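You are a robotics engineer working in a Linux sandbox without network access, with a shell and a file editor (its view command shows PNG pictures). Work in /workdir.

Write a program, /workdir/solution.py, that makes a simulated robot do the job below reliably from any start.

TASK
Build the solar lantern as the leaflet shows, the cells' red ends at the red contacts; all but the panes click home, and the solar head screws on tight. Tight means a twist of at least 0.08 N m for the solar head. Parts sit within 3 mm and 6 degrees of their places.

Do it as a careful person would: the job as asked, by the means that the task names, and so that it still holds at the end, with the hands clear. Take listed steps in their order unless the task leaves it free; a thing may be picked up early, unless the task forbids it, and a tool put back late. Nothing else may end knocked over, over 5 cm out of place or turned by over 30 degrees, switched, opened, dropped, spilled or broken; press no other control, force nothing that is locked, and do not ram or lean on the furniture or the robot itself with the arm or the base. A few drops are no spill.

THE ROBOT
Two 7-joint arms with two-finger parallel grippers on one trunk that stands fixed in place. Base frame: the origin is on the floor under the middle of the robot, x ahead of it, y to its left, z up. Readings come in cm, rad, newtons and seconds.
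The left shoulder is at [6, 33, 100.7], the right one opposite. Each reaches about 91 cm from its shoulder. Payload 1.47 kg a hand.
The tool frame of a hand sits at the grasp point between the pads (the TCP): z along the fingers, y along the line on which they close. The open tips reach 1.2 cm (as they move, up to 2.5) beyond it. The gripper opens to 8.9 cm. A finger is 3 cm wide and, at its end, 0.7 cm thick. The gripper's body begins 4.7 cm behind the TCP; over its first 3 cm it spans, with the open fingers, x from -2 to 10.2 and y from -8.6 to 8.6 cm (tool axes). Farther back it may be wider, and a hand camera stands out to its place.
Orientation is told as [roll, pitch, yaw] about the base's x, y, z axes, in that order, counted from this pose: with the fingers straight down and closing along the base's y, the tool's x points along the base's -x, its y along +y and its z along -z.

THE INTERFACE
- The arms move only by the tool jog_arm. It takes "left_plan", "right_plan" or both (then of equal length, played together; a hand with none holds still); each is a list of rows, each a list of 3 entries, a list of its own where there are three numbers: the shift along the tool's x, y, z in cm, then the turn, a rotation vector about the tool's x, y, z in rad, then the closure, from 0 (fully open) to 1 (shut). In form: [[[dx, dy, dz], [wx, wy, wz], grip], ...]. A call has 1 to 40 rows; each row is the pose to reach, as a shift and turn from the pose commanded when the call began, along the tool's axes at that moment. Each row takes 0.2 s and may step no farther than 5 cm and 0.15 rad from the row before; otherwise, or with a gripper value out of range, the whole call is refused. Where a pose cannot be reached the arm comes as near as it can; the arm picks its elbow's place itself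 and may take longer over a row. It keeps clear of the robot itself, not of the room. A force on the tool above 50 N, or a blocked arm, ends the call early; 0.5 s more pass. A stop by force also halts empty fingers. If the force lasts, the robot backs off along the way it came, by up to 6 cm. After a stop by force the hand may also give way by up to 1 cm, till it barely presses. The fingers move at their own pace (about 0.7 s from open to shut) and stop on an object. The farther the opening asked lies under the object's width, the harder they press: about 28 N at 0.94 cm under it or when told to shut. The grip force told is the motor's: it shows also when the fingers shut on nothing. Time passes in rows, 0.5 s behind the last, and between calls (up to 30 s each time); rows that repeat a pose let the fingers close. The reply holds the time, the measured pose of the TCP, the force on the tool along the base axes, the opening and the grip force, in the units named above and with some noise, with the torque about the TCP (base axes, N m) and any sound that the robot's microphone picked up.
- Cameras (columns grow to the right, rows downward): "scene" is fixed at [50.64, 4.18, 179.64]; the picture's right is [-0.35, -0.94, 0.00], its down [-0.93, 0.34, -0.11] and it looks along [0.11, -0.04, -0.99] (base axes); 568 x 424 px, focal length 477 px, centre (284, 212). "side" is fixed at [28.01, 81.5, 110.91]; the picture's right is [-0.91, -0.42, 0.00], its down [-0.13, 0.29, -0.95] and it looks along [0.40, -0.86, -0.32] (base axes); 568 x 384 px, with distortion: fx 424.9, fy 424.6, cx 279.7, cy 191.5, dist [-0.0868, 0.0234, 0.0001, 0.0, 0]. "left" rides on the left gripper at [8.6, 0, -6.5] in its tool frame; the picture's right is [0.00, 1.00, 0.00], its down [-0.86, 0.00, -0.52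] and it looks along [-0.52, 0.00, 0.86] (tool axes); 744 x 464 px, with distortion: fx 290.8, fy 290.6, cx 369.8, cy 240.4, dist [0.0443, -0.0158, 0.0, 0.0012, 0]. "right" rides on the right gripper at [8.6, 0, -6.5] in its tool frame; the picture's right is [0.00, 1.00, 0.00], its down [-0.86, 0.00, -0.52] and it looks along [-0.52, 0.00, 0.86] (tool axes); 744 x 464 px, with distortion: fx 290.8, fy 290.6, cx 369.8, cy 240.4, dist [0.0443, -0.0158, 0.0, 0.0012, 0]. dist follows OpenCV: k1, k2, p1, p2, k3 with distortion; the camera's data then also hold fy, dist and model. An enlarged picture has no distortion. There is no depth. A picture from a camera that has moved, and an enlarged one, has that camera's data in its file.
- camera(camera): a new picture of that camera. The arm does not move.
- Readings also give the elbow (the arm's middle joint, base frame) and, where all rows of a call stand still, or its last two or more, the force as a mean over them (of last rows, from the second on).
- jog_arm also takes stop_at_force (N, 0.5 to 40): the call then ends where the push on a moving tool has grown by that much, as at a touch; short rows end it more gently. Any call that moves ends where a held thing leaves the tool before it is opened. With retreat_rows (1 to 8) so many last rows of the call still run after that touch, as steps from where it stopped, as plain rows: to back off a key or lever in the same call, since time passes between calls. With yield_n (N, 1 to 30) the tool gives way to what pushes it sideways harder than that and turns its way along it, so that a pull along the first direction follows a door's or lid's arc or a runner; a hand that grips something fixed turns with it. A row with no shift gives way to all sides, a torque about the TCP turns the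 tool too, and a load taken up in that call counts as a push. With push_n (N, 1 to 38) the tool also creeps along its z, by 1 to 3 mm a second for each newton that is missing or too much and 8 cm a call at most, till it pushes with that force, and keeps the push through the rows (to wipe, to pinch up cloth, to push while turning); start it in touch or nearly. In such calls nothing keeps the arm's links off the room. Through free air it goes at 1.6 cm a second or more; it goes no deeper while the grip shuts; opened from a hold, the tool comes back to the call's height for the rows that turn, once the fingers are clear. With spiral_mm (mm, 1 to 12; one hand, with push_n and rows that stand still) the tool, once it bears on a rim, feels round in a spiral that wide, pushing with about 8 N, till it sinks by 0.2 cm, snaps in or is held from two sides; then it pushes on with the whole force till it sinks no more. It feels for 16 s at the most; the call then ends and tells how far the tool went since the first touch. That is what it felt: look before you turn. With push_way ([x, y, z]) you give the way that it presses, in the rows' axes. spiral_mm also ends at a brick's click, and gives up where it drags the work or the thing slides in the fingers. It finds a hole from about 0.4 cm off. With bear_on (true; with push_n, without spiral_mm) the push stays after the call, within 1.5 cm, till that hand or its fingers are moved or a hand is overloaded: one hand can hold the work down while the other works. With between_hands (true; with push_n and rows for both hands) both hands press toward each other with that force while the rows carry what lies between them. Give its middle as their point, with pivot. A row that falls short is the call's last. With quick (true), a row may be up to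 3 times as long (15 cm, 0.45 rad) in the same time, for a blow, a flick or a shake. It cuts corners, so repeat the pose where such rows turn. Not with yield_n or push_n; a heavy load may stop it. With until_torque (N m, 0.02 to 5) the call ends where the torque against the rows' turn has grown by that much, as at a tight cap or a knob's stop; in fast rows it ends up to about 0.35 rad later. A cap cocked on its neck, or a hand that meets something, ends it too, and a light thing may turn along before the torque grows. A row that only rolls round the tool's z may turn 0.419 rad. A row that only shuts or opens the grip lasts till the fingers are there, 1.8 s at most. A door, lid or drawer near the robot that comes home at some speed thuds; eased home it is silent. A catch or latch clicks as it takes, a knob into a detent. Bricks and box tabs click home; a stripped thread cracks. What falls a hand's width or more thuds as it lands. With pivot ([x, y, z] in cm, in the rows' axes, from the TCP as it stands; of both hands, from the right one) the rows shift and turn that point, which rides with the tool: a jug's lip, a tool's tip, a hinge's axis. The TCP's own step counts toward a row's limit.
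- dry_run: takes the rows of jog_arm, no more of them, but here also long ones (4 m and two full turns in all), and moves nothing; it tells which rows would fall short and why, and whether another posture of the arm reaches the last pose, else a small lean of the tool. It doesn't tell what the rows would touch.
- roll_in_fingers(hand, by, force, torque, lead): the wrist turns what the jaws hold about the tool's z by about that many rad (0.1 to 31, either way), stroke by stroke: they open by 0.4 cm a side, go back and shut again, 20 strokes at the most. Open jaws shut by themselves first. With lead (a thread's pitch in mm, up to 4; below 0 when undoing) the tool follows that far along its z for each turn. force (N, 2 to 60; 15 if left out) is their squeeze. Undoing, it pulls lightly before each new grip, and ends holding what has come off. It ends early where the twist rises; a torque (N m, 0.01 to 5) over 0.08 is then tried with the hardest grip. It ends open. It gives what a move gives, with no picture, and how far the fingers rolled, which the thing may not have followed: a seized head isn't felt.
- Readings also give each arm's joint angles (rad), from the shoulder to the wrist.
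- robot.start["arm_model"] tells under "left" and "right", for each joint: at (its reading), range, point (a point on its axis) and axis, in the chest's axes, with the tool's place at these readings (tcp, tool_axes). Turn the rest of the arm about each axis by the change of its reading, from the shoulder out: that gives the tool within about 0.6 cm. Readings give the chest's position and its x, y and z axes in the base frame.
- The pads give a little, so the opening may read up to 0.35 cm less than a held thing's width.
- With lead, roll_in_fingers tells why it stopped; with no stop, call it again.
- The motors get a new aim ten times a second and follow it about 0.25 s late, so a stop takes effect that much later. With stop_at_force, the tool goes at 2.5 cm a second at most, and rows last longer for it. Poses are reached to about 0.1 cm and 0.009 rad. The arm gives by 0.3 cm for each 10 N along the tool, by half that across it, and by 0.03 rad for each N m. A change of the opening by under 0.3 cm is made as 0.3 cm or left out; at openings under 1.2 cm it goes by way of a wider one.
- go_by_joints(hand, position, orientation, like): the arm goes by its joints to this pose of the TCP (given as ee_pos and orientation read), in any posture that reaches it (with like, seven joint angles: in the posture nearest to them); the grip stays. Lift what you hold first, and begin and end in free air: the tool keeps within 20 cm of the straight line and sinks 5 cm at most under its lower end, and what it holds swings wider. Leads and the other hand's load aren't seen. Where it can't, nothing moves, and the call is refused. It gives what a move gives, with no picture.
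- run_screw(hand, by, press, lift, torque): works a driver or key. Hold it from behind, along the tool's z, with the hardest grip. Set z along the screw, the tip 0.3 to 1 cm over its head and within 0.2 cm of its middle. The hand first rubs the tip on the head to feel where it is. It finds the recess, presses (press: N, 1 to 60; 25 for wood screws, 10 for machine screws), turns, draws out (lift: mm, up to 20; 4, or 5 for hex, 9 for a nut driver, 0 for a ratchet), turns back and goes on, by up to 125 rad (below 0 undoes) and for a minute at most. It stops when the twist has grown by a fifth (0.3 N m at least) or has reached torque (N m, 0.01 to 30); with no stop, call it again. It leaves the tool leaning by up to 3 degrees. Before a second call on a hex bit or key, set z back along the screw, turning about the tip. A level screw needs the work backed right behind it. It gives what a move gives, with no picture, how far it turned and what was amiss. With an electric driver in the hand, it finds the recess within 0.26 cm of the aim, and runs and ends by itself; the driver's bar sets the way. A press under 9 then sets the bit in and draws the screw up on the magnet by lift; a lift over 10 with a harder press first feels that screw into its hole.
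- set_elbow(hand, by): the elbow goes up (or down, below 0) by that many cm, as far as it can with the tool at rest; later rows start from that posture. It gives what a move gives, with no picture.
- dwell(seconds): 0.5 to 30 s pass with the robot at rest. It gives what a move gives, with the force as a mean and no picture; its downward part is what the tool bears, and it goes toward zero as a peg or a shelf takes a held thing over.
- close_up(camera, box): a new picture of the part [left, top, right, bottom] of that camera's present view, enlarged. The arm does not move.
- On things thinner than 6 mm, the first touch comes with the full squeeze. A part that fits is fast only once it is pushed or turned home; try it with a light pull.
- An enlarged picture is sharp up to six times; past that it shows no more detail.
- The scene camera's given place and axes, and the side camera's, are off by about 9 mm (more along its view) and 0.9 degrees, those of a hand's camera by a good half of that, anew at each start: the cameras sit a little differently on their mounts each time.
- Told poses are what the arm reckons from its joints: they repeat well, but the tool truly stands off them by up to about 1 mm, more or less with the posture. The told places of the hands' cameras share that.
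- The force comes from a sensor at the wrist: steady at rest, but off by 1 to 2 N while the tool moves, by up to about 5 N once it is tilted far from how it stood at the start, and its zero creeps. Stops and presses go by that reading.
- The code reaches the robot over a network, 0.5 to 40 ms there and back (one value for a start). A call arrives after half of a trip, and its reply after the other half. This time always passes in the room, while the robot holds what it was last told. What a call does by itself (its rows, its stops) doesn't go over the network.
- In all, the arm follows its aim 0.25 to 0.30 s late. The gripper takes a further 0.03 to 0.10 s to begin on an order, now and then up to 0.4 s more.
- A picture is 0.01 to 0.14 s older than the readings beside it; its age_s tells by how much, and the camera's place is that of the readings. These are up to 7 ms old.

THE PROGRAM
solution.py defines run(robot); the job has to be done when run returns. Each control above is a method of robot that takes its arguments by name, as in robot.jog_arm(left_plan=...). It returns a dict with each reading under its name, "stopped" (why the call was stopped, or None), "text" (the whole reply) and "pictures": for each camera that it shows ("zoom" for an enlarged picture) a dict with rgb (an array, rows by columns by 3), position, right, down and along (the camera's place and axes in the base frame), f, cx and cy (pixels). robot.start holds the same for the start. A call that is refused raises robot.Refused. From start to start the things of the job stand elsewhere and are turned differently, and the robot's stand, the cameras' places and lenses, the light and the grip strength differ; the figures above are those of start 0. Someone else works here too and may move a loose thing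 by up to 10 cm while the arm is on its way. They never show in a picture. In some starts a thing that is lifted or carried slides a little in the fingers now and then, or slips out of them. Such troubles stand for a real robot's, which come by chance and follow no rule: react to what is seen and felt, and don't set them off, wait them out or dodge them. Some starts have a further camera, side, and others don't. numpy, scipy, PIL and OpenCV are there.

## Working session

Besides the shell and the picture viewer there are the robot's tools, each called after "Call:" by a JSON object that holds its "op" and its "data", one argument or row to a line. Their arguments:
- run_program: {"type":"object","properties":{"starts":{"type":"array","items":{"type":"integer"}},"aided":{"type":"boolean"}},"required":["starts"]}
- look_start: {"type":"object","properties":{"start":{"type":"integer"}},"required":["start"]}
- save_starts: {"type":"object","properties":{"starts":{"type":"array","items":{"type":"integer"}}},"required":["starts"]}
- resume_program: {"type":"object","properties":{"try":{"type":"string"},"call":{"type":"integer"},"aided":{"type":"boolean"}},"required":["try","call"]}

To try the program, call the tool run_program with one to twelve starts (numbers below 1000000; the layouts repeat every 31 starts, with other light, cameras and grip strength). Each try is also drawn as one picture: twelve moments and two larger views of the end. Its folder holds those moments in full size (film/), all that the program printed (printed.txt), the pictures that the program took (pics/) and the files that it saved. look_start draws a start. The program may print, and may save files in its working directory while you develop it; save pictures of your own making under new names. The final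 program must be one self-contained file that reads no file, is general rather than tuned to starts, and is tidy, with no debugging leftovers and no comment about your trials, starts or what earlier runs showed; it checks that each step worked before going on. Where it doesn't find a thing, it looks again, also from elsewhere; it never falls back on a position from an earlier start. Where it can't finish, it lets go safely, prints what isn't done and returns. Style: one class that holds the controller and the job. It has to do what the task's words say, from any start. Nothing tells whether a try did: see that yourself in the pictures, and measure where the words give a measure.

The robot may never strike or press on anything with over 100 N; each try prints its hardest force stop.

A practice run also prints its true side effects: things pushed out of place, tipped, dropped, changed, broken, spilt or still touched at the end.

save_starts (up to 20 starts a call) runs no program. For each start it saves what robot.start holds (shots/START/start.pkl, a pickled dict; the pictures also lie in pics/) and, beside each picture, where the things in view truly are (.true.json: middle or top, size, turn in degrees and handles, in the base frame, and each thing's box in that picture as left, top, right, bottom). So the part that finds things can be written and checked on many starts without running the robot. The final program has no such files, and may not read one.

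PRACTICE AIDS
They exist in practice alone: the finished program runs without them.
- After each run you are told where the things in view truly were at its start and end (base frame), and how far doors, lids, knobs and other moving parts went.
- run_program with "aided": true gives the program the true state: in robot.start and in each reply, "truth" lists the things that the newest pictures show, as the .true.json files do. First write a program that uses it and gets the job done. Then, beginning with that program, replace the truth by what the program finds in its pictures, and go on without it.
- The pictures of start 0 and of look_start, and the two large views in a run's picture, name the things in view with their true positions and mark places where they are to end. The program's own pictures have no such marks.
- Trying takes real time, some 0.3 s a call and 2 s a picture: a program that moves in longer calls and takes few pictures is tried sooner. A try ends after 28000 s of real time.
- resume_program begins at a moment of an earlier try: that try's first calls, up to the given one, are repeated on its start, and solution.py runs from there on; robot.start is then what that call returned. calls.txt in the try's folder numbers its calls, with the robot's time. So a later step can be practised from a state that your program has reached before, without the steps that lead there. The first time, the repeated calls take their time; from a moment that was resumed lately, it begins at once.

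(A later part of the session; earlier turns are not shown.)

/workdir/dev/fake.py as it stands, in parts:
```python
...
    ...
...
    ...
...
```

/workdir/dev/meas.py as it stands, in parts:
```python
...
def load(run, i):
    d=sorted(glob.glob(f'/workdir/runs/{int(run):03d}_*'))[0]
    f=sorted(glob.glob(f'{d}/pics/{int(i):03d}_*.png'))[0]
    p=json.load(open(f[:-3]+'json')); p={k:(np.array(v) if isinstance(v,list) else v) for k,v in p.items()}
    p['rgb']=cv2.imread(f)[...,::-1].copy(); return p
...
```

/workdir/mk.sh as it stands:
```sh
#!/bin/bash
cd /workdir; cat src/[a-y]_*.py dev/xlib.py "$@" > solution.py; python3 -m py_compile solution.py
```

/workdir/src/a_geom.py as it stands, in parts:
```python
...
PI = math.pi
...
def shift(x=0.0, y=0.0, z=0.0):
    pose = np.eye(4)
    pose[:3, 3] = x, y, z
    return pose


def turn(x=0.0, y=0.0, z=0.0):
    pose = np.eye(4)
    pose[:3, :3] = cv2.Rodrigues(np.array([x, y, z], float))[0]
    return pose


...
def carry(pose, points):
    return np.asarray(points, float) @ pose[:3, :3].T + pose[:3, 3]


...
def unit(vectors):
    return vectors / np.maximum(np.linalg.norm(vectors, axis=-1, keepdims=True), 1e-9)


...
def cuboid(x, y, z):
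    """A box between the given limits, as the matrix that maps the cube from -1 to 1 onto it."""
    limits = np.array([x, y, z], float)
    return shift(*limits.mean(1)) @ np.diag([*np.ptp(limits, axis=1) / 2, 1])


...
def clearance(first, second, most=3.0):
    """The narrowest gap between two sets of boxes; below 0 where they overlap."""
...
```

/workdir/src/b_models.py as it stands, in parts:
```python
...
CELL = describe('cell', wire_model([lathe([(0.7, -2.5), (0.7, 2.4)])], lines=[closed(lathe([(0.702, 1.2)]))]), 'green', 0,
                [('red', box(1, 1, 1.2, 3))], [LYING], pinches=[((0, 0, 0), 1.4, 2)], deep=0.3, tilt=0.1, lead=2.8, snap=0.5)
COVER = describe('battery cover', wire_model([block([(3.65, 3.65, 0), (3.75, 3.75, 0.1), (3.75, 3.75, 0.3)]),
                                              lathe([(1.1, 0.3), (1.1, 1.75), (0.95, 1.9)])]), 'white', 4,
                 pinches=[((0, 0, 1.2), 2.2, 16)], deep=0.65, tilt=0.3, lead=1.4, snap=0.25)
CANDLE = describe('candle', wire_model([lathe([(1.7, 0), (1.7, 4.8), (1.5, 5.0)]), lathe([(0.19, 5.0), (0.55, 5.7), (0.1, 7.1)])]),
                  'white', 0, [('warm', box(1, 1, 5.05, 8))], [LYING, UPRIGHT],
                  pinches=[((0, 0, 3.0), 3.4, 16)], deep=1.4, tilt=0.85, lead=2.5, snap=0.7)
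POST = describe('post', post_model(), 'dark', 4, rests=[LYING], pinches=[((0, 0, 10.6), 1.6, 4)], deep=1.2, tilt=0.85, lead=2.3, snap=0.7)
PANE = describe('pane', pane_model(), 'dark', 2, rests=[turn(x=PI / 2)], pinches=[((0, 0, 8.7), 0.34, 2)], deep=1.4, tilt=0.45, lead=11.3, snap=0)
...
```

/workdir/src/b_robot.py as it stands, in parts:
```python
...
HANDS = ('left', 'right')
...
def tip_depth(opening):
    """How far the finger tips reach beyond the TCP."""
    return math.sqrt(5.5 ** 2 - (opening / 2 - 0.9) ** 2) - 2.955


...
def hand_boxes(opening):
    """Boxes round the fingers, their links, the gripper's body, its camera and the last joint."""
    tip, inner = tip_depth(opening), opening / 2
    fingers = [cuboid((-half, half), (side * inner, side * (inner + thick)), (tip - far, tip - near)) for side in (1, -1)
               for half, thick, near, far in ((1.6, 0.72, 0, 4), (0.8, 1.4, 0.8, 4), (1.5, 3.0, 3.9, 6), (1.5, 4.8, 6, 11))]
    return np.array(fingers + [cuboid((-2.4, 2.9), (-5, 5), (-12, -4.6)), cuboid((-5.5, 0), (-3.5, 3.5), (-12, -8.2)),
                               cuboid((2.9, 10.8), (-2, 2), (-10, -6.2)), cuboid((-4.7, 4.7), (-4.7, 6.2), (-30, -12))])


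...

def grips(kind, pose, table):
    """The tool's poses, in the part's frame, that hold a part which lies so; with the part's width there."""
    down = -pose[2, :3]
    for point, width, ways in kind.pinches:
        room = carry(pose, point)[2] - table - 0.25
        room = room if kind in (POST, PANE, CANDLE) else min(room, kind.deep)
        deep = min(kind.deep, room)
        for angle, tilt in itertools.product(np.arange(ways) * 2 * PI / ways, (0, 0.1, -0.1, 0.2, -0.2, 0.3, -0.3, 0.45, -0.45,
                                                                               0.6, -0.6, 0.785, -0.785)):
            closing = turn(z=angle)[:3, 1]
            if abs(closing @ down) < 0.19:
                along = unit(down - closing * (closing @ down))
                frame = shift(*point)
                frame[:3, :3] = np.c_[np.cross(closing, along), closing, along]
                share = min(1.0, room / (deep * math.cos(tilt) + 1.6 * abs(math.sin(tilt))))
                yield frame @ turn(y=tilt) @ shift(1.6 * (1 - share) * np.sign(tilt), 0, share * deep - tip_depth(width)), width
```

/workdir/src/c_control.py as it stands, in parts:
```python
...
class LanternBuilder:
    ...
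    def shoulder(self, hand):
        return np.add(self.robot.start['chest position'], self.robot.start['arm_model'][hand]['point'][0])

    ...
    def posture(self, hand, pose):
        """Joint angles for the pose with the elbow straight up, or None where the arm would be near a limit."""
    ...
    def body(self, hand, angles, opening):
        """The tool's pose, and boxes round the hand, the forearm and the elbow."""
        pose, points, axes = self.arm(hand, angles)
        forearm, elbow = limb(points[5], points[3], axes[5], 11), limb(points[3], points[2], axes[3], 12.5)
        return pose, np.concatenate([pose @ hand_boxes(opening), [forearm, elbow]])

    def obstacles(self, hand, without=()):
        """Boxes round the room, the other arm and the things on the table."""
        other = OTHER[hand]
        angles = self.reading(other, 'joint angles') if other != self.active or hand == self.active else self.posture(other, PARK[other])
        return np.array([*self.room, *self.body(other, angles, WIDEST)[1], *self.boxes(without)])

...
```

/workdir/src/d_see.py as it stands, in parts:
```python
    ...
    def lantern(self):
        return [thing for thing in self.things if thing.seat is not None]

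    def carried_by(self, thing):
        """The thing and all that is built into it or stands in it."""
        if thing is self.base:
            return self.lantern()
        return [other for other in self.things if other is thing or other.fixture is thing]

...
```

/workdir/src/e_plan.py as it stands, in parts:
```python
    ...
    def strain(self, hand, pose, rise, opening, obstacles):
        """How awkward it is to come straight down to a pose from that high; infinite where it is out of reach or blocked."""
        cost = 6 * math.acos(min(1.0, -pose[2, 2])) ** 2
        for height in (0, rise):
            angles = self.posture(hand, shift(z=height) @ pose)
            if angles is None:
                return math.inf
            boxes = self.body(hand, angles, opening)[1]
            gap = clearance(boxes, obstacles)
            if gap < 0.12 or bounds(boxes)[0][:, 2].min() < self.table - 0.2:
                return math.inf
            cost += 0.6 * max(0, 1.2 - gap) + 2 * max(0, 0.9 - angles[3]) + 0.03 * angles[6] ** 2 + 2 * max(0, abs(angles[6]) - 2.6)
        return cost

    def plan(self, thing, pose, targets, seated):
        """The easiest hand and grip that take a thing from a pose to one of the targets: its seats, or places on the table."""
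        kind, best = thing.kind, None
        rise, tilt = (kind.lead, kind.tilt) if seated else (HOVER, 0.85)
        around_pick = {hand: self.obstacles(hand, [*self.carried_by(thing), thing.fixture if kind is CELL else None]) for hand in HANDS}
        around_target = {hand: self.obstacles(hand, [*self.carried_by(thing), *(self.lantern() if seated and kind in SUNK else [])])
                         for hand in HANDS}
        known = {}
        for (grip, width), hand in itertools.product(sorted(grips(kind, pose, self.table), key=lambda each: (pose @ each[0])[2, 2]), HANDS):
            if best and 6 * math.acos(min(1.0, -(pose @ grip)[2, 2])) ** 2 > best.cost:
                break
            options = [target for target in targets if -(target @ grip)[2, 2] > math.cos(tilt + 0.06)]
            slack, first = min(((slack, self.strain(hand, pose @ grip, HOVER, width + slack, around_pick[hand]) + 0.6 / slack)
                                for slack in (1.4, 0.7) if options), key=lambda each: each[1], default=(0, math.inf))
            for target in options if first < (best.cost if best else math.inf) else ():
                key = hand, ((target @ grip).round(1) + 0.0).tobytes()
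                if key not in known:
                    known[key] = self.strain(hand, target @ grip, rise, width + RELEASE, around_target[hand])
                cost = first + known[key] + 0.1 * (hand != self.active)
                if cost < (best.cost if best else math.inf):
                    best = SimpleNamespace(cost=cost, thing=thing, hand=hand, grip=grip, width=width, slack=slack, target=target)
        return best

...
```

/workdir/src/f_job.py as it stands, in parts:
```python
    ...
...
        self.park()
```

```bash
        small = [thing for thing in self.things if thing.kind in (COVER, CANDLE, HEAD) and thing.seat is None]
        fixed = np.array(self.room + self.boxes([*small, *self.lantern()]))
        tall = [box for box in fixed if bounds(box)[1][2] > self.table + 8]
        spots, inland, reach = self.table_spots()
        away = np.linalg.norm(spots - self.base.pose[:2, 3], axis=1)
        awkward = np.maximum(reach['right'] - 60, 0) + np.maximum(reach['left'] - 65, 0)
        if awkward[away.argmin()] < 2:
            return [], []
        cost = (awkward + 0.03 * away + 0.25 * np.maximum(14 - inland, 0) + 0.25 * np.maximum(14 - distance_from(tall, spots), 0) +
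                sum(1.5 * (distance_from([thing.pose @ thing.kind.box], spots) < 8.5) for thing in small))
        yaw = heading(self.base.pose)
        for k in np.argsort(np.where(inland > 8.5, cost, np.inf))[:600]:
            poses = [shift(*spots[k], self.table) @ turn(z=yaw - wrap(yaw, PI / 2) + n * PI / 2) for n in range(4)]
            outline = poses[0][None] @ BASE.box
            if clearance(outline, fixed) > 1.2:
                return poses, [thing for thing in small if clearance(outline, thing.pose[None] @ thing.kind.box) < 1.2]
        return [], []

    def free_places(self, thing, keep_clear=()):
        """Lists of poses in which a thing may be laid aside, one list for each spot, the roomiest and handiest first."""
        lie = resting(thing.kind, thing.kind.rests[0])
        radius = np.linalg.norm(carry(lie, thing.kind.model.corners)[:, :2], axis=1).max()
        boxes = [*self.room, *self.boxes([thing]), *keep_clear]
        spots, inland, reach = self.table_spots()
        gap = distance_from(boxes, spots) - radius
        tall = distance_from([box for box in boxes if bounds(box)[1][2] > self.table + 8], spots)
        cost = (0.03 * np.linalg.norm(spots - thing.pose[:2, 3], axis=1) + 0.5 * np.maximum(3 - gap, 0) + 0.2 * np.maximum(13 - tall, 0) +
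                0.2 * np.maximum(radius + 4 - inland, 0) + 0.3 * np.maximum(np.minimum(*reach.values()) - 62, 0))
        cost[(gap < 0.8) | (inland < radius + 1.5)] = np.inf
        for _ in range(25):
            k = cost.argmin()
            if cost[k] == np.inf:
                return
            cost[np.linalg.norm(spots - spots[k], axis=1) < 4] = np.inf
            yield [shift(*spots[k], self.table) @ turn(z=n * PI / 4) @ lie for n in range(8)]

    def detour(self, thing, seats=None, keep_clear=()):
        """A plan that lays a thing aside; with seats, so that it can go into one of them from there."""
        for poses in self.free_places(thing, keep_clear):
            if seats is not None:
                onward = [(plan.cost, n) for n, pose in enumerate(poses) if (plan := self.plan(thing, pose, seats, True))]
                poses = [poses[n] for cost, n in onward if cost < min(onward)[0] + 1]
            elif thing.kind is CANDLE:
                poses = [pose for pose in poses if pose[0, 2] < -0.5]
            plan = self.plan(thing, thing.pose, poses, False)
            if plan:
                return plan
        raise Mishap(f'the {thing.kind.name} lies so that it cannot be taken to its place')
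E
cat > src/f_job.py <<'E'

    # -------------------------------------------------------------- handling

    def outline(self, *things):
        return np.vstack([carry(thing.pose @ thing.kind.box, CUBE) for thing in things])

    def pick(self, plan):
        hand, thing = plan.hand, plan.thing
        expected = thing.pose
        self.fingers(hand, plan.width + plan.slack)
        self.travel(hand, shift(z=HOVER) @ thing.pose @ plan.grip)
        lean = 0.05 if thing.kind in (POST, PANE) else 0.005
        if not self.confirm(self.look(hand, self.outline(thing), 1.5), thing, [0.8, 0.8, 0.1, lean, lean, 0.15]):
            self.seek(hand, thing)
        if np.linalg.norm((thing.pose - expected)[:3, 3]) > 1.2:
            raise Mishap(f'the {thing.kind.name} has been moved')
        goal = thing.pose @ plan.grip
        self.move(hand, shift(z=HOVER - 0.8) @ goal)
        self.glide(hand, goal, 0.5, stop_at_force=5)
        if self.tool(hand)[2, 3] > goal[2, 3] + 0.3:
            raise Mishap(f'the fingers met something over the {thing.kind.name}')
        self.fingers(hand, 0)
        if abs(self.opening(hand) - plan.width + 0.15) > 0.35:
            raise Mishap(f'the {thing.kind.name} is not between the pads')
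        self.load, thing.grip, thing.fixture = thing, inverse(plan.grip), None
        self.rise(hand, HOVER)

    def let_go(self, plan):
        hand, thing = plan.hand, plan.thing
        self.update(thing, self.tool(hand) @ thing.grip)
        self.fingers(hand, plan.width + RELEASE)
        self.load = None
        self.rise(hand, HOVER)

    def set_down(self, plan):
        hand, thing = plan.hand, plan.thing
        self.travel(hand, shift(z=HOVER) @ plan.target @ inverse(thing.grip))
        self.update(thing, self.tool(hand) @ thing.grip)
        self.confirm_load(hand, self.look(hand, self.outline(thing), 1.5))
        goal = plan.target @ inverse(thing.grip)
        self.move(hand, shift(z=1.5) @ goal)
        self.glide(hand, shift(z=-0.4) @ goal, 0.2, stop_at_force=3)
        if self.tool(hand)[2, 3] > goal[2, 3] + 0.3:
            raise Mishap(f'something lies under the {thing.kind.name}')
        self.let_go(plan)
        self.update(thing, plan.target)
        if not self.confirm(self.look(hand, self.outline(thing), 1.5), thing, [0.8, 0.8, 0.1, 0.005, 0.005, 0.15]):
            self.seek(hand, thing)

    def align(self, plan, seat):
        """Brings the part right over its seat, by pictures that show both; gives the tool's pose with the part seated."""
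        hand, thing = plan.hand, plan.thing
        for _ in range(4):
            thing.pose = self.tool(hand) @ thing.grip
            view = self.look(hand, self.outline(thing, self.base), 0.8)
            self.confirm_load(hand, view)
            if not self.confirm(view, self.base, [0.6, 0.6, 0.08, 0.003, 0.003, 0.06]):
                raise Mishap('the lantern is not where it was')
            target = self.base.pose @ seat
            if not thing.kind.turns and thing.kind is not CELL:
                target = target @ turn(z=heading(inverse(target) @ thing.pose))
            goal = target @ inverse(thing.grip)
            error = six_of(inverse(shift(z=thing.kind.lead) @ target) @ thing.pose)
            self.note(f'align {thing.kind.name}', error)
            if np.linalg.norm((target - thing.pose)[:2, 3]) < 0.08 and np.linalg.norm(error[3:]) < 0.02:
                break
            self.move(hand, shift(z=thing.kind.lead) @ goal)
        return goal

    def press(self, hand, force):
        down = self.tool(hand)[2, :3] * -1
        return self.jog(hand, [np.zeros(6)] * 6, push_n=force, push_way=down.tolist())

    def insert(self, plan):
        hand, thing, kind = plan.hand, plan.thing, plan.thing.kind
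        seat = inverse(self.base.pose) @ plan.target
        self.travel(hand, shift(z=kind.lead) @ plan.target @ inverse(thing.grip))
        for attempt in range(4):
            goal = self.align(plan, seat)
            self.heard = ''
            self.glide(hand, shift(z=goal[2, 3] - 0.2 - self.tool(hand)[2, 3]) @ self.tool(hand), 0.3, stop_at_force=4)
            short = self.tool(hand)[2, 3] - goal[2, 3]
            self.note(f'touch {kind.name}', short, (self.tool(hand) - goal)[:2, 3])
            if short < kind.snap + 0.25:
                break
            self.rise(hand, kind.lead - short)
        else:
            raise Mishap(f'the {kind.name} does not go in')
        if kind is HEAD:
            self.call('roll_in_fingers', hand=hand, by=20, lead=4, torque=0.15, force=30)
            self.closure[hand] = 1 - self.opening(hand) / WIDEST
        elif kind is not PANE:
            for force in (12, 20, 30):
                if 'snap' in self.heard:
                    break
                self.press(hand, force)
                self.note(f'press {kind.name}', force, (self.tool(hand) - goal)[:3, 3], self.heard)
        self.let_go(plan)
        view = self.look(hand, self.outline(thing, self.base), 0.8)
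        self.confirm(view, self.base, [0.6, 0.6, 0.08, 0.003, 0.003, 0.06])
        thing.pose = self.base.pose @ seat
        seen = self.confirm(view, thing, [0.3, 0.3, 0.4, 0.02, 0.02, 0.03])
        self.note(f'placed {kind.name}', seen, six_of(inverse(self.base.pose @ seat) @ thing.pose))
        thing.seat, thing.pose = seat, self.base.pose @ seat

    # -------------------------------------------------------------- the job

    def carry_out(self, plan):
        self.pick(plan)
        self.set_down(plan)

    def prepare_site(self):
        poses, in_the_way = self.building_site()
        for thing in in_the_way:
            self.carry_out(self.detour(thing, keep_clear=[poses[0] @ BASE.box]))
        if poses:
            plan = self.plan(self.base, self.base.pose, poses, False)
            if plan is None:
                raise Mishap('the base is out of reach')
            self.carry_out(plan)

    def fit_part(self, kind, seat):
        loose = sorted((thing for thing in self.things if thing.kind is kind and thing.seat is None), key=lambda thing: -thing.pose[1, 3])
        seats = self.seats(kind, seat)
        plan = next((plan for thing in loose if (plan := self.plan(thing, thing.pose, seats, True))), None)
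        if plan is None:
            self.carry_out(self.detour(loose[0], seats))
            return self.fit_part(kind, seat)
        self.pick(plan)
        self.insert(plan)

    def note(self, *a): pass

    def build(self):
        self.survey()
        self.prepare_site()
        for kind, seats in STEPS:
            for seat in sorted(seats, key=lambda seat: -(self.base.pose @ seat)[0, 3]):
                self.fit_part(kind, seat)
        self.park()
E
python3 - <<'E'
s=open('/workdir/src/b_search.py').read()
s=s.replace('''def straight_edge(views, frame, reach, length, slope):
    """The frame moved along its x, by reach at most, and turned onto an edge that is darker on its -x side; and its contrast."""
    offsets, slopes, along = np.meshgrid(np.arange(0, reach, 0.3), np.arange(-slope, slope + 0.01, 0.02),
                                         np.linspace(-length, length, 30) / 2, indexing='ij')''','''def straight_edge(views, frame, reach, length):
    """The frame moved along its x, by reach at most, and turned a little, onto an edge that is darker on its -x side."""
    offsets, slopes, along = np.meshgrid(np.arange(0, reach, 0.3), np.linspace(-0.1, 0.1, 11), np.linspace(-length, length, 30) / 2,
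                                         indexing='ij')''')
s=s.replace("for side in (-0.7, 0.7)","for side in (-0.5, 0.5)").replace("-0.1, 0.2).mean","-0.1, 0.3).mean").replace("(2, 1))","1)").replace(", float(contrast[best])","")
s=s.replace('''def resting(''','''def make_view(picture, hand, told, mount_error, opening, table):
    """A picture with its camera's pose, its colours, and what the fingers hide of it."""
    tool, fingers = told @ inverse(MOUNT), finger_solids(opening, 0.08)
    view = SimpleNamespace(hand=hand, told=told, pose=told @ mount_error, focal=picture['f'], centre=np.array([picture['cx'], picture['cy']]),
                           image=cv2.GaussianBlur(picture['rgb'].astype(np.float32), (0, 0), 0.7),
                           blockers=[([planes_of(solid) for solid in fingers], tool)])
    mask = np.ones(view.image.shape[:2], np.uint8)
    for solid in fingers:
        cv2.fillConvexPoly(mask, cv2.convexHull(project(view, carry(tool, solid))[0].round().astype(np.int32)), 0)
    view.open = ndimage.minimum_filter(mask, 9) > 0
    view.colours = colour_layers(view, table)
    return view


def resting(''')
s+='''

def room_boxes(views, table):
    """Boxes round the wall that runs along the table's right edge and round the leaflet, which leans back."""
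    edge = straight_edge([view for view in views if view.hand == 'right'], shift(65, -68, table) @ turn(z=PI / 2), 28, 35)
    return [edge @ cuboid((-20, -0.3), (-80, 80), (-70, 90)),
            leaflet_foot(views, table) @ shift(-1.5) @ turn(y=PI / 6) @ cuboid((0, 6), (-22.5, 22.5), (0, 32))]


def toward_contacts(view, pose):
    """The base's pose, turned by quarters till its x points to the red contacts."""
    contacts = [(x, side * y, 2.8) for x in (2.7, 3.0, 3.3) for y in (1.1, 1.4, 1.8, 2.1) for side in (1, -1)]
    weights = np.tile(np.equal(COLOURS, 'red'), (len(contacts), 1))
    return max((pose @ turn(z=k * PI / 2) for k in range(4)), key=lambda turned: likeness([view], carry(turned, contacts), weights))
'''
open('/workdir/src/b_search.py','w').write(s)
s=open('/workdir/src/b_robot.py').read()
s=s.replace("WIDEST = 8.88\n","""PARK = {hand: shift(32, y, 105) @ turn(z=PI) @ DOWN for hand, y in zip(HANDS, (36, -32))}
WORKSPACE = ((28, -55), (98, 52))
WIDEST = 8.88
HOVER = 4.0
RELEASE = 0.6
""")
open('/workdir/src/b_robot.py','w').write(s)
s=open('/workdir/src/b_models.py').read()
for a,b in (("lead=2.8)","lead=2.8, snap=0.5)"),("lead=1.4)","lead=1.4, snap=0.25)"),("lead=2.5)","lead=2.5, snap=0.7)"),("lead=2.3)","lead=2.3, snap=0.7)"),("lead=11.3)","lead=11.3, snap=0)"),("lead=1.9)","lead=1.9, snap=0.6)"),("lead=2.0)","lead=2.7, snap=0.9)")): s=s.replace(a,b)
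s=s.replace("SLOTS = [","SUNK = (CELL, COVER)\nSLOTS = [")
open('/workdir/src/b_models.py','w').write(s)
s=open('/workdir/src/a_geom.py').read()
s=s.replace("PI = math.pi\n","PI = math.pi\nCUBE = np.array(list(itertools.product((-1, 1), repeat=3)))\n")
open('/workdir/src/a_geom.py','w').write(s)
E
cat > dev/fake.py <<'E'
"""kinematic planner test on the true layouts"""
import sys, glob, pickle, time, traceback
sys.path.insert(0,'/workdir/dev')
exec(compile(''.join(open(f).read() for f in sorted(glob.glob('/workdir/src/[a-y]_*.py'))),'all','exec'))
np.set_printoptions(precision=2,suppress=True,linewidth=200)
class R:
    class Refused(Exception): pass
class F(LanternBuilder):
    def __init__(s,start):
        r=R(); r.start=start; super().__init__(r); s.q={h:np.array(start[h+'_joint angles']) for h in HANDS}; s.w=dict.fromkeys(HANDS,WIDEST); s.log=[]
    def reading(s,h,n): return s.q[h]
    def tool(s,h): return s.arm(h,s.q[h])[0]
    def opening(s,h): return round(s.w[h],2)
    def fingers(s,h,w): s.w[h]=w
    def glide(s,h,g,*a,**k):
        q=s.posture(h,g)
        if q is None: raise Mishap('glide unreachable')
        s.q[h]=q
    def swing(s,h,p,q): s.q[h]=q
    def pick(s,p):
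        s.fingers(p.hand,p.width+p.slack); s.travel(p.hand,shift(z=HOVER)@p.thing.pose@p.grip); s.w[p.hand]=p.width
        s.load,p.thing.grip,p.thing.fixture=p.thing,inverse(p.grip),None
        t=lambda T: math.acos(min(1,-(T@p.grip)[2,2]))
        s.log.append(f"{p.thing.kind.name[-4:]}{p.hand[0].upper()}"+(f"{t(p.thing.pose):.1f}/{t(p.target):.1f}" if t(p.thing.pose)+t(p.target)>.05 else '')+(f"[{p.cost:.1f}]" if p.cost>2.5 else ''))
    def set_down(s,p):
        s.travel(p.hand,shift(z=HOVER)@p.target@p.grip); s.update(p.thing,p.target); s.load=None; s.log[-1]+=f">({p.target[0,3]:.0f},{p.target[1,3]:.0f})"
    def insert(s,p):
        s.travel(p.hand,shift(z=p.thing.kind.lead)@p.target@p.grip); s.glide(p.hand,shift(z=HOVER)@p.target@p.grip); s.load=None; p.thing.pose=p.target; p.thing.seat=inverse(s.base.pose)@p.target
    def survey(s):
        s.things=[]; s.table=74.
        for h in HANDS: s.q[h]=s.posture(h,PARK[h])
        D=s.data; s.room=D['room']; s.front=D['front']; K={k.name:k for k in (BASE,CELL,COVER,CANDLE,POST,PANE,ROOF,HEAD,REST,HOLDER,RACK)}
        for n,p,f in D['things']: s.add(K[n],p)
        for t,(n,p,f) in zip(s.things,D['things']): t.fixture=None if f is None else s.things[f]
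        s.base=s.things[0]; s.base.seat=np.eye(4)
if __name__=='__main__':
    st=pickle.load(open('/workdir/shots/0/start.pkl','rb'))
    for n in sys.argv[1:]:
        f=F(st); f.data=pickle.load(open(f'/workdir/dev/worlds/{n}.pkl','rb')); t0=time.time()
        try: f.build(); e=''
        except Mishap as m: e='FAIL '+str(m)
        print(n,f"({f.data['things'][0][1][0,3]:.0f},{f.data['things'][0][1][1,3]:.0f})",*[l for l in f.log if len(l)>5],e,f'{time.time()-t0:.0f}s',flush=True)
E
cat > dev/xlib.py <<'E'

import pickle, time, traceback, io
np.set_printoptions(precision=2, suppress=True, linewidth=220)
LOG = io.StringIO()
def log(*a): print(*[round(float(x), 2) if isinstance(x, (float, np.floating)) else x for x in a], file=LOG)
_refit = refit
def refit(views, model, pose, frame, spread, blockers=()):
    p, q = _refit(views, model, pose, frame, spread, blockers)
    if len(views) == 1:
        log('      fit', views[0].n, six_of(inverse(frame) @ p @ inverse(pose) @ frame), q)
        FITS.append((views[0].n, X.who, p, q))
    return p, q
FITS = []
class X(LanternBuilder):
    who = None
    def __init__(s, robot):
        super().__init__(robot); s.truth = robot.start.get('truth'); s.views = []; s.n = 0
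    def call(s, control, **a):
        s.n += 1
        r = super().call(control, **a)
        if r.get('truth'): s.truth = r['truth']
        if control != 'close_up':
            h = a.get('hand') or ('left' if 'left_plan' in a else 'right')
            extra = [l[:230] for l in r['text'].splitlines() if not l.startswith(('clock', 'left_', 'right_', 'chest'))]
            log('   ', s.n, f"{r['clock']:.0f}s", control[:4], h[0], np.array(r[h + '_ee_pos']), 'F', np.array(r[h + '_ft_force']).round(1), 'w', r[h + '_grip_width'], 'j3', r[h + '_joint angles'][2], {k: v for k, v in a.items() if 'plan' not in k and k not in ('position', 'like', 'orientation', 'hand', 'push_way')} or '', extra or '')
        else: s.rgb = r['pictures']['zoom']['rgb']
        return r
    def look(s, hand, pts=None, margin=1.):
        v = super().look(hand, pts, margin); v.n = len(s.views)
        s.views.append(dict(tag=f'c{s.n}', hand=hand, told=v.told, pose=v.pose, focal=v.focal, centre=v.centre, jpg=cv2.imencode('.jpg', s.rgb, [1, 96])[1], opening=s.opening(hand), truth=s.truth, things=s.world()['things']))
        return v
    def note(s, *a): log(' ', *a)
    def world(s): return dict(room=s.room, front=s.front, things=[(t.kind.name, t.pose, next((k for k, o in enumerate(s.things) if o is t.fixture), None)) for t in s.things])
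    def confirm(s, view, thing, *a, **k): X.who = thing.kind.name; return super().confirm(view, thing, *a, **k)
    def confirm_load(s, *a, **k): X.who = s.load.kind.name; return super().confirm_load(*a, **k)
    def survey(s):
        super().survey(); pickle.dump(s.world(), open('world.pkl', 'wb'))
        log('SURVEY', s.table, *[six_of(e) * [1, 1, 1, 100, 100, 100] for e in s.mount_error.values()], [(t.kind.name, t.pose[:2, 3]) for t in s.things if t.fixture is None])
    def pick(s, plan):
        log('PICK', plan.thing.kind.name, plan.hand, 'call', s.n, plan.thing.pose[:3, 3], '->', plan.target[:3, 3], 'cost', plan.cost); return super().pick(plan)
    def dump(s):
        pickle.dump(s.views, open('views.pkl', 'wb')); pickle.dump(FITS, open('fits.pkl', 'wb')); open('log.txt', 'w').write(LOG.getvalue())
def run(robot):
    s = X(robot)
    try: job(s)
    except Exception as e: log(traceback.format_exc()); print('EXC', repr(e)[:150])
    finally: s.dump()
E
echo 'def job(s): s.build()' > dev/full.py; echo 'def job(s): s.survey()' > dev/surv.py
./mk.sh dev/full.py && mkdir -p dev/worlds && python3 - <<'E'
import sys; sys.path.insert(0,'/workdir/dev')
from f1 import *
for s in range(31,43):
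    V=views(f'11_{s}'); T=alltruth(V); S=[prep(v) for v in V[:4]]
    th=[]; g=lambda n:[tpose(t) for t in T if t['name']==n]
    for k in ('base','roof','battery cover','solar head','candle'): th.append((k,g(NAME[k])[0],None))
    th.append(('post holder',g('post holder')[0],None)); th.append(('pane rack',g('pane holder')[0]@turn(z=PI/2),None))
    c=g('rechargeable cell'); th.append(('cell rest',shift(*((c[0]+c[1])[:2,3]/2),74)@turn(z=heading(c[0],2)),None))
    th+=[('cell',p,7) for p in c]+[('post',th[5][1]@p,5) for p in SLOTS[0][2]]+[('pane',th[6][1]@p,6) for p in SLOTS[1][2]]
    pickle.dump(dict(room=room_boxes(S,74.),front=straight_edge(S,shift(22,5,74),38,70),things=th),open(f'dev/worlds/{s%31}.pkl','wb'))
E
(python3 dev/fake.py 0 1 2 3 4 5 > /tmp/a.txt 2>&1 & python3 dev/fake.py 6 7 8 9 10 11 > /tmp/b.txt 2>&1; wait; cat /tmp/a.txt /tmp/b.txt)
```

```text
0 (79,-5) overL>(59,14) baseR0.3/0.3>(58,-1) FAIL the candle lies so that it cannot be taken to its place 10s
1 (68,3) overL>(68,45) baseL>(56,0) FAIL the candle lies so that it cannot be taken to its place 14s
2 (69,-10) overL>(60,33) baseR>(59,-7) FAIL the candle lies so that it cannot be taken to its place 13s
3 (72,-3) ndleL>(59,26) baseR>(56,-8) FAIL the candle lies so that it cannot be taken to its place 12s
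4 (66,5) FAIL there is no clear way for the arm 2s
5 (73,-7) overL>(60,36) baseR>(59,-4) FAIL there is no clear way for the arm 3s
6 (65,-8) baseR>(58,-6) FAIL the candle lies so that it cannot be taken to its place 13s
7 (68,-7) overL>(49,31) baseR>(58,-6) FAIL the candle lies so that it cannot be taken to its place 17s
8 (58,-2) FAIL there is no clear way for the arm 1s
9 (68,8) overL>(54,35) ndleL>(65,26) baseL>(54,0) FAIL the candle lies so that it cannot be taken to its place 13s
10 (62,-6) baseR>(58,-6) FAIL the candle lies so that it cannot be taken to its place 15s
11 (55,1) FAIL the candle lies so that it cannot be taken to its place 13s
```

```bash
cd /workdir && python3 - <<'E'
s=open('/workdir/src/b_models.py').read()
s=s.replace("SUNK = (CELL, COVER)\n","PASSED = {'cell': ('base', 'cell'), 'candle': ('battery cover',)}\n")
open('/workdir/src/b_models.py','w').write(s)
s=open('/workdir/src/e_plan.py').read()
s=s.replace("""        around_target = {hand: self.obstacles(hand, [*self.carried_by(thing), *(self.lantern() if seated and kind in SUNK else [])])
                         for hand in HANDS}
""","""        passed = [other for other in self.lantern() if seated and other.kind.name in PASSED.get(kind.name, ())]
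        around_target = {hand: self.obstacles(hand, self.carried_by(thing) + passed) for hand in HANDS}
""")
open('/workdir/src/e_plan.py','w').write(s)
E
cat > /tmp/d.py <<'E'
import sys; sys.path.insert(0,'/workdir/dev')
from fake import *
st=pickle.load(open('/workdir/shots/0/start.pkl','rb'))
f=F(st); f.data=pickle.load(open(f'/workdir/dev/worlds/{sys.argv[1]}.pkl','rb'))
old=F.route
def route(s,h,g):
    try: return old(s,h,g)
    except Mishap:
        print(h,s.tool(h),g,s.q[h],s.posture(h,g),s.load and s.load.kind.name,s.w)
        for q in (s.q[h],s.posture(h,g)):
            b=s.body(h,q,s.opening(h))[1]; ob=s.obstacles(h,[s.load])
            print([(i,j,round(c,2)) for i in range(len(b)) for j in range(len(ob)) if (c:=clearance(b[i:i+1],ob[j:j+1]))<.6])
        raise
F.route=route
try: f.build()
except Mishap as m: print(m,f.log)
E
python3 /tmp/d.py 8; python3 /tmp/d.py 4
```

```text
right [[  1.    -0.     0.    32.  ]
 [ -0.    -1.     0.   -32.  ]
 [  0.    -0.    -1.   104.99]
 [  0.     0.     0.     1.  ]] [[ 0.29  0.96 -0.   45.5 ]
 [ 0.96 -0.29  0.   19.6 ]
 [ 0.    0.   -1.   81.44]
 [ 0.    0.    0.    1.  ]] [ 0.04 -0.76  0.    2.44  0.    1.47  0.04] [ 0.93  0.81  0.    1.3   0.    1.03 -0.35] None {'left': 8.88, 'right': 2.8}
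[]
[]
there is no clear way for the arm []
right [[  1.    -0.     0.    32.  ]
 [ -0.    -1.     0.   -32.  ]
 [  0.    -0.    -1.   104.99]
 [  0.     0.     0.     1.  ]] [[ 0.68  0.74  0.   46.4 ]
 [ 0.74 -0.68  0.   -5.9 ]
 [ 0.    0.   -1.   81.09]
 [ 0.    0.    0.    1.  ]] [ 0.04 -0.76  0.    2.44  0.    1.47  0.04] [ 0.59  0.29  0.    2.17  0.    0.69 -0.24] None {'left': 8.88, 'right': 3.6}
[]
[]
there is no clear way for the arm []
```

```bash
cd /workdir && sed -i 's/shift(32, y, 105)/shift(42, y, 105)/' src/b_robot.py && python3 - <<'E'
s=open('/workdir/src/e_plan.py').read()
s=s.replace("cost = 6 * math.acos(min(1.0, -pose[2, 2])) ** 2\n","cost = 6 * math.acos(min(1.0, -pose[2, 2])) ** 2 + 0.01 * abs(pose[1, 3] - self.shoulder(hand)[1])\n")
open('/workdir/src/e_plan.py','w').write(s)
E
cat > dev/fk.sh <<'E'
#!/bin/bash
cd /workdir; A=(); B=(); i=0; for n in "$@"; do if (( i++ % 2 )); then B+=($n); else A+=($n); fi; done
python3 dev/fake.py "${A[@]}" > /tmp/a.txt 2>&1 & python3 dev/fake.py "${B[@]}" > /tmp/b.txt 2>&1; wait; sort -n /tmp/a.txt /tmp/b.txt
E
chmod +x dev/fk.sh; dev/fk.sh 0 1 2 3 4 5 6 7 8 9 10 11
```

```text
0 (79,-5) overL>(59,14) baseR0.3/0.3>(58,-1) FAIL the candle lies so that it cannot be taken to its place 20s
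1 (68,3) overL>(68,45) baseL>(56,0) ndleR>(65,-17) ndleR0.8/0.8[9.1] FAIL the solar head lies so that it cannot be taken to its place 43s
2 (69,-10) overL>(60,33) baseR>(59,-7) ndleR0.8/0.8[8.8] paneR0.1/0.1 roofL0.1/0.1 FAIL the solar head lies so that it cannot be taken to its place 42s
3 (72,-3) ndleL>(59,26) baseR>(56,-8) ndleR0.8/0.8[9.2] FAIL the solar head lies so that it cannot be taken to its place 39s
4 (66,5) overR>(49,-15) baseL>(56,0) ndleL0.8/0.8[9.0] postR0.2/0.2 FAIL the solar head lies so that it cannot be taken to its place 37s
5 (73,-7) overL>(60,36) baseR>(59,-4) ndleL0.2/0.2>(67,31) ndleL0.8/0.8[8.7] FAIL the solar head lies so that it cannot be taken to its place 37s
6 (65,-8) baseR>(58,-6) ndleL0.8/0.8[9.0] FAIL the solar head lies so that it cannot be taken to its place 42s
7 (68,-7) overL>(49,31) baseR>(58,-6) ndleL>(50,11) ndleR0.8/0.8[9.5] FAIL the solar head lies so that it cannot be taken to its place 49s
8 (58,-2) FAIL the candle lies so that it cannot be taken to its place 35s
9 (68,8) overL>(54,35) ndleL>(65,26) baseL>(54,0) ndleL0.8/0.8[8.8] postR0.1/0.1 FAIL the solar head lies so that it cannot be taken to its place 52s
10 (62,-6) baseR>(58,-6) ndleL>(44,9) ndleR0.8/0.8[9.5] FAIL the solar head lies so that it cannot be taken to its place 49s
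11 (55,1) ndleR0.8/0.8[9.7] FAIL the solar head lies so that it cannot be taken to its place 51s
```

```bash
cd /workdir && python3 - <<'E'
import sys; sys.path.insert(0,'/workdir/dev')
import glob,cv2,numpy as np
print(glob.glob('runs/008_start12/film/*')[:3], glob.glob('runs/008_start12/*'))
im=cv2.imread('shots/12/pics/000_side.png') if glob.glob('shots/12/pics/000_side.png') else None
im=cv2.imread('start0/pics/000_side.png')
cv2.imwrite('view/m.png',cv2.resize(im,None,fx=2,fy=2,interpolation=cv2.INTER_CUBIC))
E
```

```text
['runs/008_start12/film/07_241s.png', 'runs/008_start12/film/03_89s.png', 'runs/008_start12/film/04_122s.png'] ['runs/008_start12/film', 'runs/008_start12/calls.txt', 'runs/008_start12/views.pkl', 'runs/008_start12/solution.py', 'runs/008_start12/printed.txt', 'runs/008_start12/pics', 'runs/008_start12/film.png']
```

View /workdir/view/m.png

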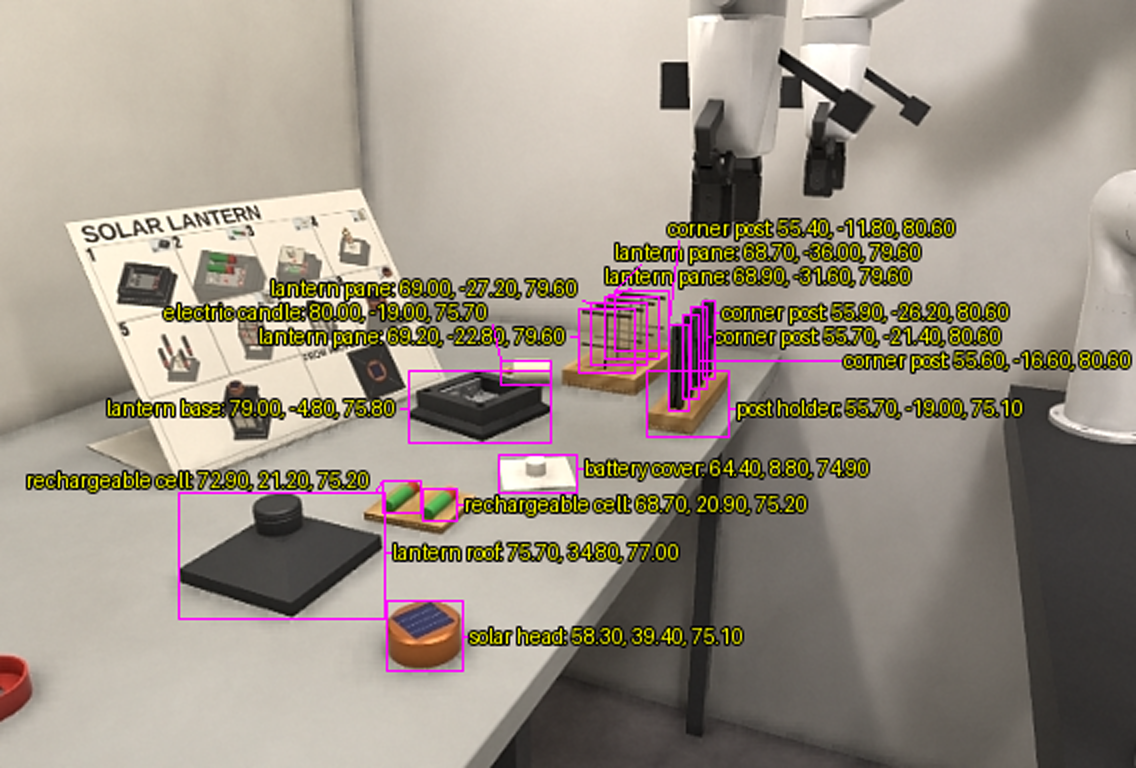

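```bash
cd /workdir && python3 - <<'E'
s=open('/workdir/src/b_robot.py').read()
s=s.replace("((1.6, 0.72, 0, 4), (0.8, 1.4, 0.8, 4), (1.5, 3.0, 3.9, 6), (1.5, 4.8, 6, 11))","((1.6, 0.72, 0, 4), (0.8, 1.4, 0.8, 4), (1.5, 2.4, 3.7, 5.2), (1.5, 3.5, 5.2, 6.4),\n                                              (1.5, 4.4, 6.4, 10))")
s=s.replace("cuboid((2.9, 10.8), (-2, 2), (-10, -6.2)), cuboid((-4.7, 4.7), (-4.7, 6.2), (-30, -12))])","cuboid((7, 10.8), (-1.5, 1.5), (-10, -6.2)), cuboid((2.9, 8), (-1, 1), (-14, -8.5)),\n                               cuboid((-4.7, 4.7), (-4.7, 6.2), (-30, -12))])")
a=s.index("def grips")
s=s[:a]+'''def grips(kind, pose, table):
    """The tool's poses, in the part's frame, that hold a part which lies so; with the part's width there."""
    down = -pose[2, :3]
    for point, width, ways in kind.pinches:
        for angle, tilt in itertools.product(np.arange(ways) * 2 * PI / ways, TILTS):
            closing = turn(z=angle)[:3, 1]
            slope = abs(closing @ down)
            room = carry(pose, point)[2] - table - 0.25 - slope * (width / 2 + 1.1)
            room = room if kind in (POST, PANE, CANDLE) else min(room, kind.deep)
            if slope < 0.4 and room > 0.2:
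                along, deep = unit(down - closing * (closing @ down)), min(kind.deep, room)
                frame = shift(*point)
                frame[:3, :3] = np.c_[np.cross(closing, along), closing, along]
                share = min(1.0, room / (deep * math.cos(tilt) + 1.6 * abs(math.sin(tilt))))
                yield frame @ turn(y=tilt) @ shift(1.6 * (1 - share) * np.sign(tilt), 0, share * deep - tip_depth(width)), width
'''
s=s.replace("WIDEST = 8.88\n","TILTS = (0, 0.1, -0.1, 0.2, -0.2, 0.3, -0.3, 0.45, -0.45, 0.6, -0.6, 0.785, -0.785)\nWIDEST = 8.88\n")
open('/workdir/src/b_robot.py','w').write(s)
s=open('/workdir/src/b_models.py').read()
s=s.replace("'candle': ('battery cover',)}","'candle': ('battery cover',), 'solar head': ('roof',)}").replace("3.4, 16)]","3.4, 32)]")
open('/workdir/src/b_models.py','w').write(s)
E
dev/fk.sh 0 1 2 3 4 5 6 7 8 9 10 11
```

```text
0 (79,-5) overL>(59,14) baseR0.3/0.3>(58,-1) ndleR0.2/0.2[2.6]>(58,10) ndleL0.8/0.8[9.1]  11s
1 (68,3) overL>(68,45) baseL>(56,0) ndleR>(65,-17) ndleR0.8/0.8[9.1]  18s
2 (69,-10) overL>(60,33) baseR>(59,-7) ndleR0.8/0.8[8.8] paneR0.1/0.1 roofL0.1/0.1  9s
3 (72,-3) ndleL>(59,26) baseR>(56,-8) ndleR0.8/0.8[9.2]  13s
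4 (66,5) overR>(49,-15) baseL>(56,0) ndleL0.8/0.8[9.0] postR0.2/0.2  13s
5 (73,-7) overL>(60,36) baseR>(59,-4) ndleL0.2/0.2>(61,31) ndleL0.9/0.8[9.3] FAIL there is no clear way for the arm 10s
6 (65,-8) baseR>(58,-6) ndleL0.8/0.8[9.0]  9s
7 (68,-7) overL>(49,31) baseR>(58,-6) ndleL0.8/0.8[9.5]  9s
8 (58,-2) ndleR0.2/0.2>(57,8) ndleL0.8/0.8[9.2]  15s
9 (68,8) overL>(54,35) ndleL>(65,26) baseL>(54,0) ndleL0.8/0.8[8.8] postR0.1/0.1  11s
10 (62,-6) baseR>(58,-6) ndleL>(44,9) ndleR0.8/0.8[9.2] FAIL there is no clear way for the arm 13s
11 (55,1) ndleR0.8/0.8[9.1] FAIL there is no clear way for the arm 6s
```

```bash
cd /workdir && ./mk.sh dev/full.py && python3 /tmp/d.py 11 | tail -12 | cut -c1-250; python3 /tmp/d.py 10 | tail -12| cut -c1-250
```

```text
right [[ 0.02  1.    0.02 54.86]
 [ 0.71 -0.02  0.71 -1.19]
 [ 0.71  0.   -0.71 85.46]
 [ 0.    0.    0.    1.  ]] [[  0.48   0.87   0.    42.89]
 [  0.87  -0.48   0.   -24.7 ]
 [  0.     0.    -1.    90.54]
 [  0.     0.     0.     1.  ]] [ 0.39  0.41  0.    2.    1.18  0.78 -2.07] [ 0.22 -0.23  0.    2.47  0.    0.9  -0.84] None {'left': 2.2, 'right': 3.0}
[(0, 23, -0.38), (1, 23, -0.16), (5, 23, -0.5), (6, 23, -0.5)]
[]
there is no clear way for the arm ['cellL', 'cellL', 'overL', 'ndleR0.8/0.8[9.1]']
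right [[ 0.39 -0.83 -0.39 59.1 ]
 [-0.59 -0.56  0.59 -7.65]
 [-0.71 -0.   -0.71 85.46]
 [ 0.    0.    0.    1.  ]] [[  0.02   1.     0.    47.33]
 [  1.    -0.02   0.   -18.4 ]
 [  0.     0.    -1.    90.54]
 [  0.     0.     0.     1.  ]] [0.18 0.76 0.   1.39 0.72 1.42 0.89] [ 0.34 -0.03  0.    2.26  0.    0.91 -1.21] None {'left': 3.4, 'right': 3.0}
[(0, 23, -0.38), (1, 23, -0.16), (5, 23, -0.5), (6, 23, -0.5)]
[]
there is no clear way for the arm ['baseR>(58,-6)', 'cellL', 'cellL', 'overL', 'ndleL>(44,9)', 'ndleR0.8/0.8[9.2]']
```

Call:
{"op": "run_program", "data": {
  "starts": [37,34,40],
  "aided": true
}}

```text
start 37: the program ran to its end; ended at 0 s after 0 calls; force stops 0; side effects: none; picture: runs/012_start37/film.png
truly, at the start (base frame, cm): lantern base middle [65.2, -7.7, 75.8], turned -4.0 degrees; lantern pane middle [66.2, -22.9, 79.6], turned 11.0 degrees; lantern pane middle [67.1, -27.2, 79.6], turned 11.0 degrees; lantern pane middle [67.9, -31.5, 79.6], turned 11.0 degrees; lantern pane middle [68.7, -35.9, 79.6], turned 11.0 degrees; rechargeable cell middle [50.3, 18.8, 75.2], turned -85.0 degrees; rechargeable cell middle [54.5, 19.1, 75.2], turned -85.0 degrees; battery cover middle [47.0, 5.0, 74.9], turned -77.0 degrees; electric candle middle [65.7, 14.2, 75.7], turned -95.0 degrees; corner post middle [46.3, -19.5, 80.6], turned -74.0 degrees; corner post middle [47.6, -24.2, 80.6], turned -74.0 degrees; corner post middle [48.9, -28.8, 80.6], turned -74.0 degrees; corner post middle [50.3, -33.4, 80.6], turned -74.0 degrees; lantern roof middle [68.2, 29.8, 77.0], turned 73.0 degrees; solar head middle [49.2, 31.8, 75.1], turned 111.0 degrees; post holder middle [48.3, -26.5, 75.1], turned -74.0 degrees
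truly, at the end (base frame, cm): lantern base middle [65.2, -7.7, 75.8], turned -4.0 degrees; lantern pane middle [66.2, -22.9, 79.6], turned 11.0 degrees; lantern pane middle [67.1, -27.2, 79.6], turned 11.0 degrees; lantern pane middle [67.9, -31.5, 79.6], turned 11.0 degrees; lantern pane middle [68.7, -35.9, 79.6], turned 11.0 degrees; rechargeable cell middle [50.3, 18.8, 75.2], turned -85.0 degrees; rechargeable cell middle [54.5, 19.1, 75.2], turned -85.0 degrees; battery cover middle [47.0, 5.0, 74.9], turned -77.0 degrees; electric candle middle [65.7, 14.2, 75.7], turned -95.0 degrees; corner post middle [46.3, -19.5, 80.6], turned -74.0 degrees; corner post middle [47.6, -24.2, 80.6], turned -74.0 degrees; corner post middle [48.9, -28.8, 80.6], turned -74.0 degrees; corner post middle [50.3, -33.4, 80.6], turned -74.0 degrees; lantern roof middle [68.2, 29.8, 77.0], turned 73.0 degrees; solar head middle [49.2, 31.8, 75.1], turned 111.0 degrees; post holder middle [48.3, -26.5, 75.1], turned -74.0 degrees
EXC Mishap('there is no clear way for the arm')

start 34: the program ran to its end; ended at 0 s after 0 calls; force stops 0; side effects: none; picture: runs/012_start34/film.png
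truly, at the start (base frame, cm): lantern base middle [71.9, -3.4, 75.8], turned -128.0 degrees; lantern pane middle [72.2, -23.3, 79.6], turned -15.0 degrees; lantern pane middle [71.0, -27.5, 79.6], turned -15.0 degrees; lantern pane middle [69.9, -31.8, 79.6], turned -15.0 degrees; lantern pane middle [68.8, -36.0, 79.6], turned -15.0 degrees; rechargeable cell middle [52.6, 14.5, 75.2], turned -76.0 degrees; rechargeable cell middle [56.7, 15.5, 75.2], turned -76.0 degrees; battery cover middle [54.3, 4.5, 74.9], turned -93.0 degrees; electric candle middle [56.9, -9.1, 75.7], turned -99.0 degrees; corner post middle [51.4, -22.5, 80.6], turned -84.0 degrees; corner post middle [51.9, -27.3, 80.6], turned -84.0 degrees; corner post middle [52.4, -32.1, 80.6], turned -84.0 degrees; corner post middle [52.9, -36.8, 80.6], turned -84.0 degrees; lantern roof middle [71.6, 14.7, 77.0], turned 19.0 degrees; solar head middle [60.5, 35.0, 75.1], turned 47.0 degrees; cell rest middle [54.6, 15.0, 74.4], turned -76.0 degrees
truly, at the end (base frame, cm): lantern base middle [71.9, -3.4, 75.8], turned -128.0 degrees; lantern pane middle [72.2, -23.3, 79.6], turned -15.0 degrees; lantern pane middle [71.0, -27.5, 79.6], turned -15.0 degrees; lantern pane middle [69.9, -31.8, 79.6], turned -15.0 degrees; lantern pane middle [68.8, -36.0, 79.6], turned -15.0 degrees; rechargeable cell middle [52.6, 14.5, 75.2], turned -76.0 degrees; rechargeable cell middle [56.7, 15.5, 75.2], turned -76.0 degrees; battery cover middle [54.3, 4.5, 74.9], turned -93.0 degrees; electric candle middle [56.9, -9.1, 75.7], turned -99.0 degrees; corner post middle [51.4, -22.5, 80.6], turned -84.0 degrees; corner post middle [51.9, -27.3, 80.6], turned -84.0 degrees; corner post middle [52.4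, -32.1, 80.6], turned -84.0 degrees; corner post middle [52.9, -36.8, 80.6], turned -84.0 degrees; lantern roof middle [71.6, 14.7, 77.0], turned 19.0 degrees; solar head middle [60.5, 35.0, 75.1], turned 47.0 degrees; cell rest middle [54.6, 15.0, 74.4], turned -76.0 degrees
EXC Mishap('there is no clear way for the arm')

start 40: the program ran to its end; ended at 0 s after 0 calls; force stops 0; side effects: none; picture: runs/012_start40/film.png
truly, at the start (base frame, cm): lantern base middle [67.9, 7.9, 75.8], turned -25.0 degrees; lantern pane middle [62.5, -19.6, 79.6], turned -1.0 degrees; lantern pane middle [62.4, -24.0, 79.6], turned -1.0 degrees; lantern pane middle [62.3, -28.4, 79.6], turned -1.0 degrees; lantern pane middle [62.2, -32.8, 79.6], turned -1.0 degrees; rechargeable cell middle [49.7, 12.0, 75.2], turned -86.0 degrees; rechargeable cell middle [53.9, 12.3, 75.2], turned -86.0 degrees; battery cover middle [50.9, -5.2, 74.9], turned -77.0 degrees; electric candle middle [61.6, -9.3, 75.7], turned 69.0 degrees; corner post middle [51.3, -22.2, 80.6], turned -92.0 degrees; corner post middle [51.2, -26.9, 80.6], turned -92.0 degrees; corner post middle [51.0, -31.7, 80.6], turned -92.0 degrees; corner post middle [50.9, -36.5, 80.6], turned -92.0 degrees; lantern roof middle [69.0, 35.3, 77.0], turned -13.0 degrees; solar head middle [51.5, 22.8, 75.1], turned 119.0 degrees; post holder middle [51.1, -29.3, 75.1], turned -92.0 degrees
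truly, at the end (base frame, cm): lantern base middle [67.9, 7.9, 75.8], turned -25.0 degrees; lantern pane middle [62.5, -19.6, 79.6], turned -1.0 degrees; lantern pane middle [62.4, -24.0, 79.6], turned -1.0 degrees; lantern pane middle [62.3, -28.4, 79.6], turned -1.0 degrees; lantern pane middle [62.2, -32.8, 79.6], turned -1.0 degrees; rechargeable cell middle [49.7, 12.0, 75.2], turned -86.0 degrees; rechargeable cell middle [53.9, 12.3, 75.2], turned -86.0 degrees; battery cover middle [50.9, -5.2, 74.9], turned -77.0 degrees; electric candle middle [61.6, -9.3, 75.7], turned 69.0 degrees; corner post middle [51.3, -22.2, 80.6], turned -92.0 degrees; corner post middle [51.2, -26.9, 80.6], turned -92.0 degrees; corner post middle [51.0, -31.7, 80.6], turned -92.0 degrees; corner post middle [50.9, -36.5, 80.6], turned -92.0 degrees; lantern roof middle [69.0, 35.3, 77.0], turned -13.0 degrees; solar head middle [51.5, 22.8, 75.1], turned 119.0 degrees; post holder middle [51.1, -29.3, 75.1], turned -92.0 degrees
EXC Mishap('there is no clear way for the arm')
```

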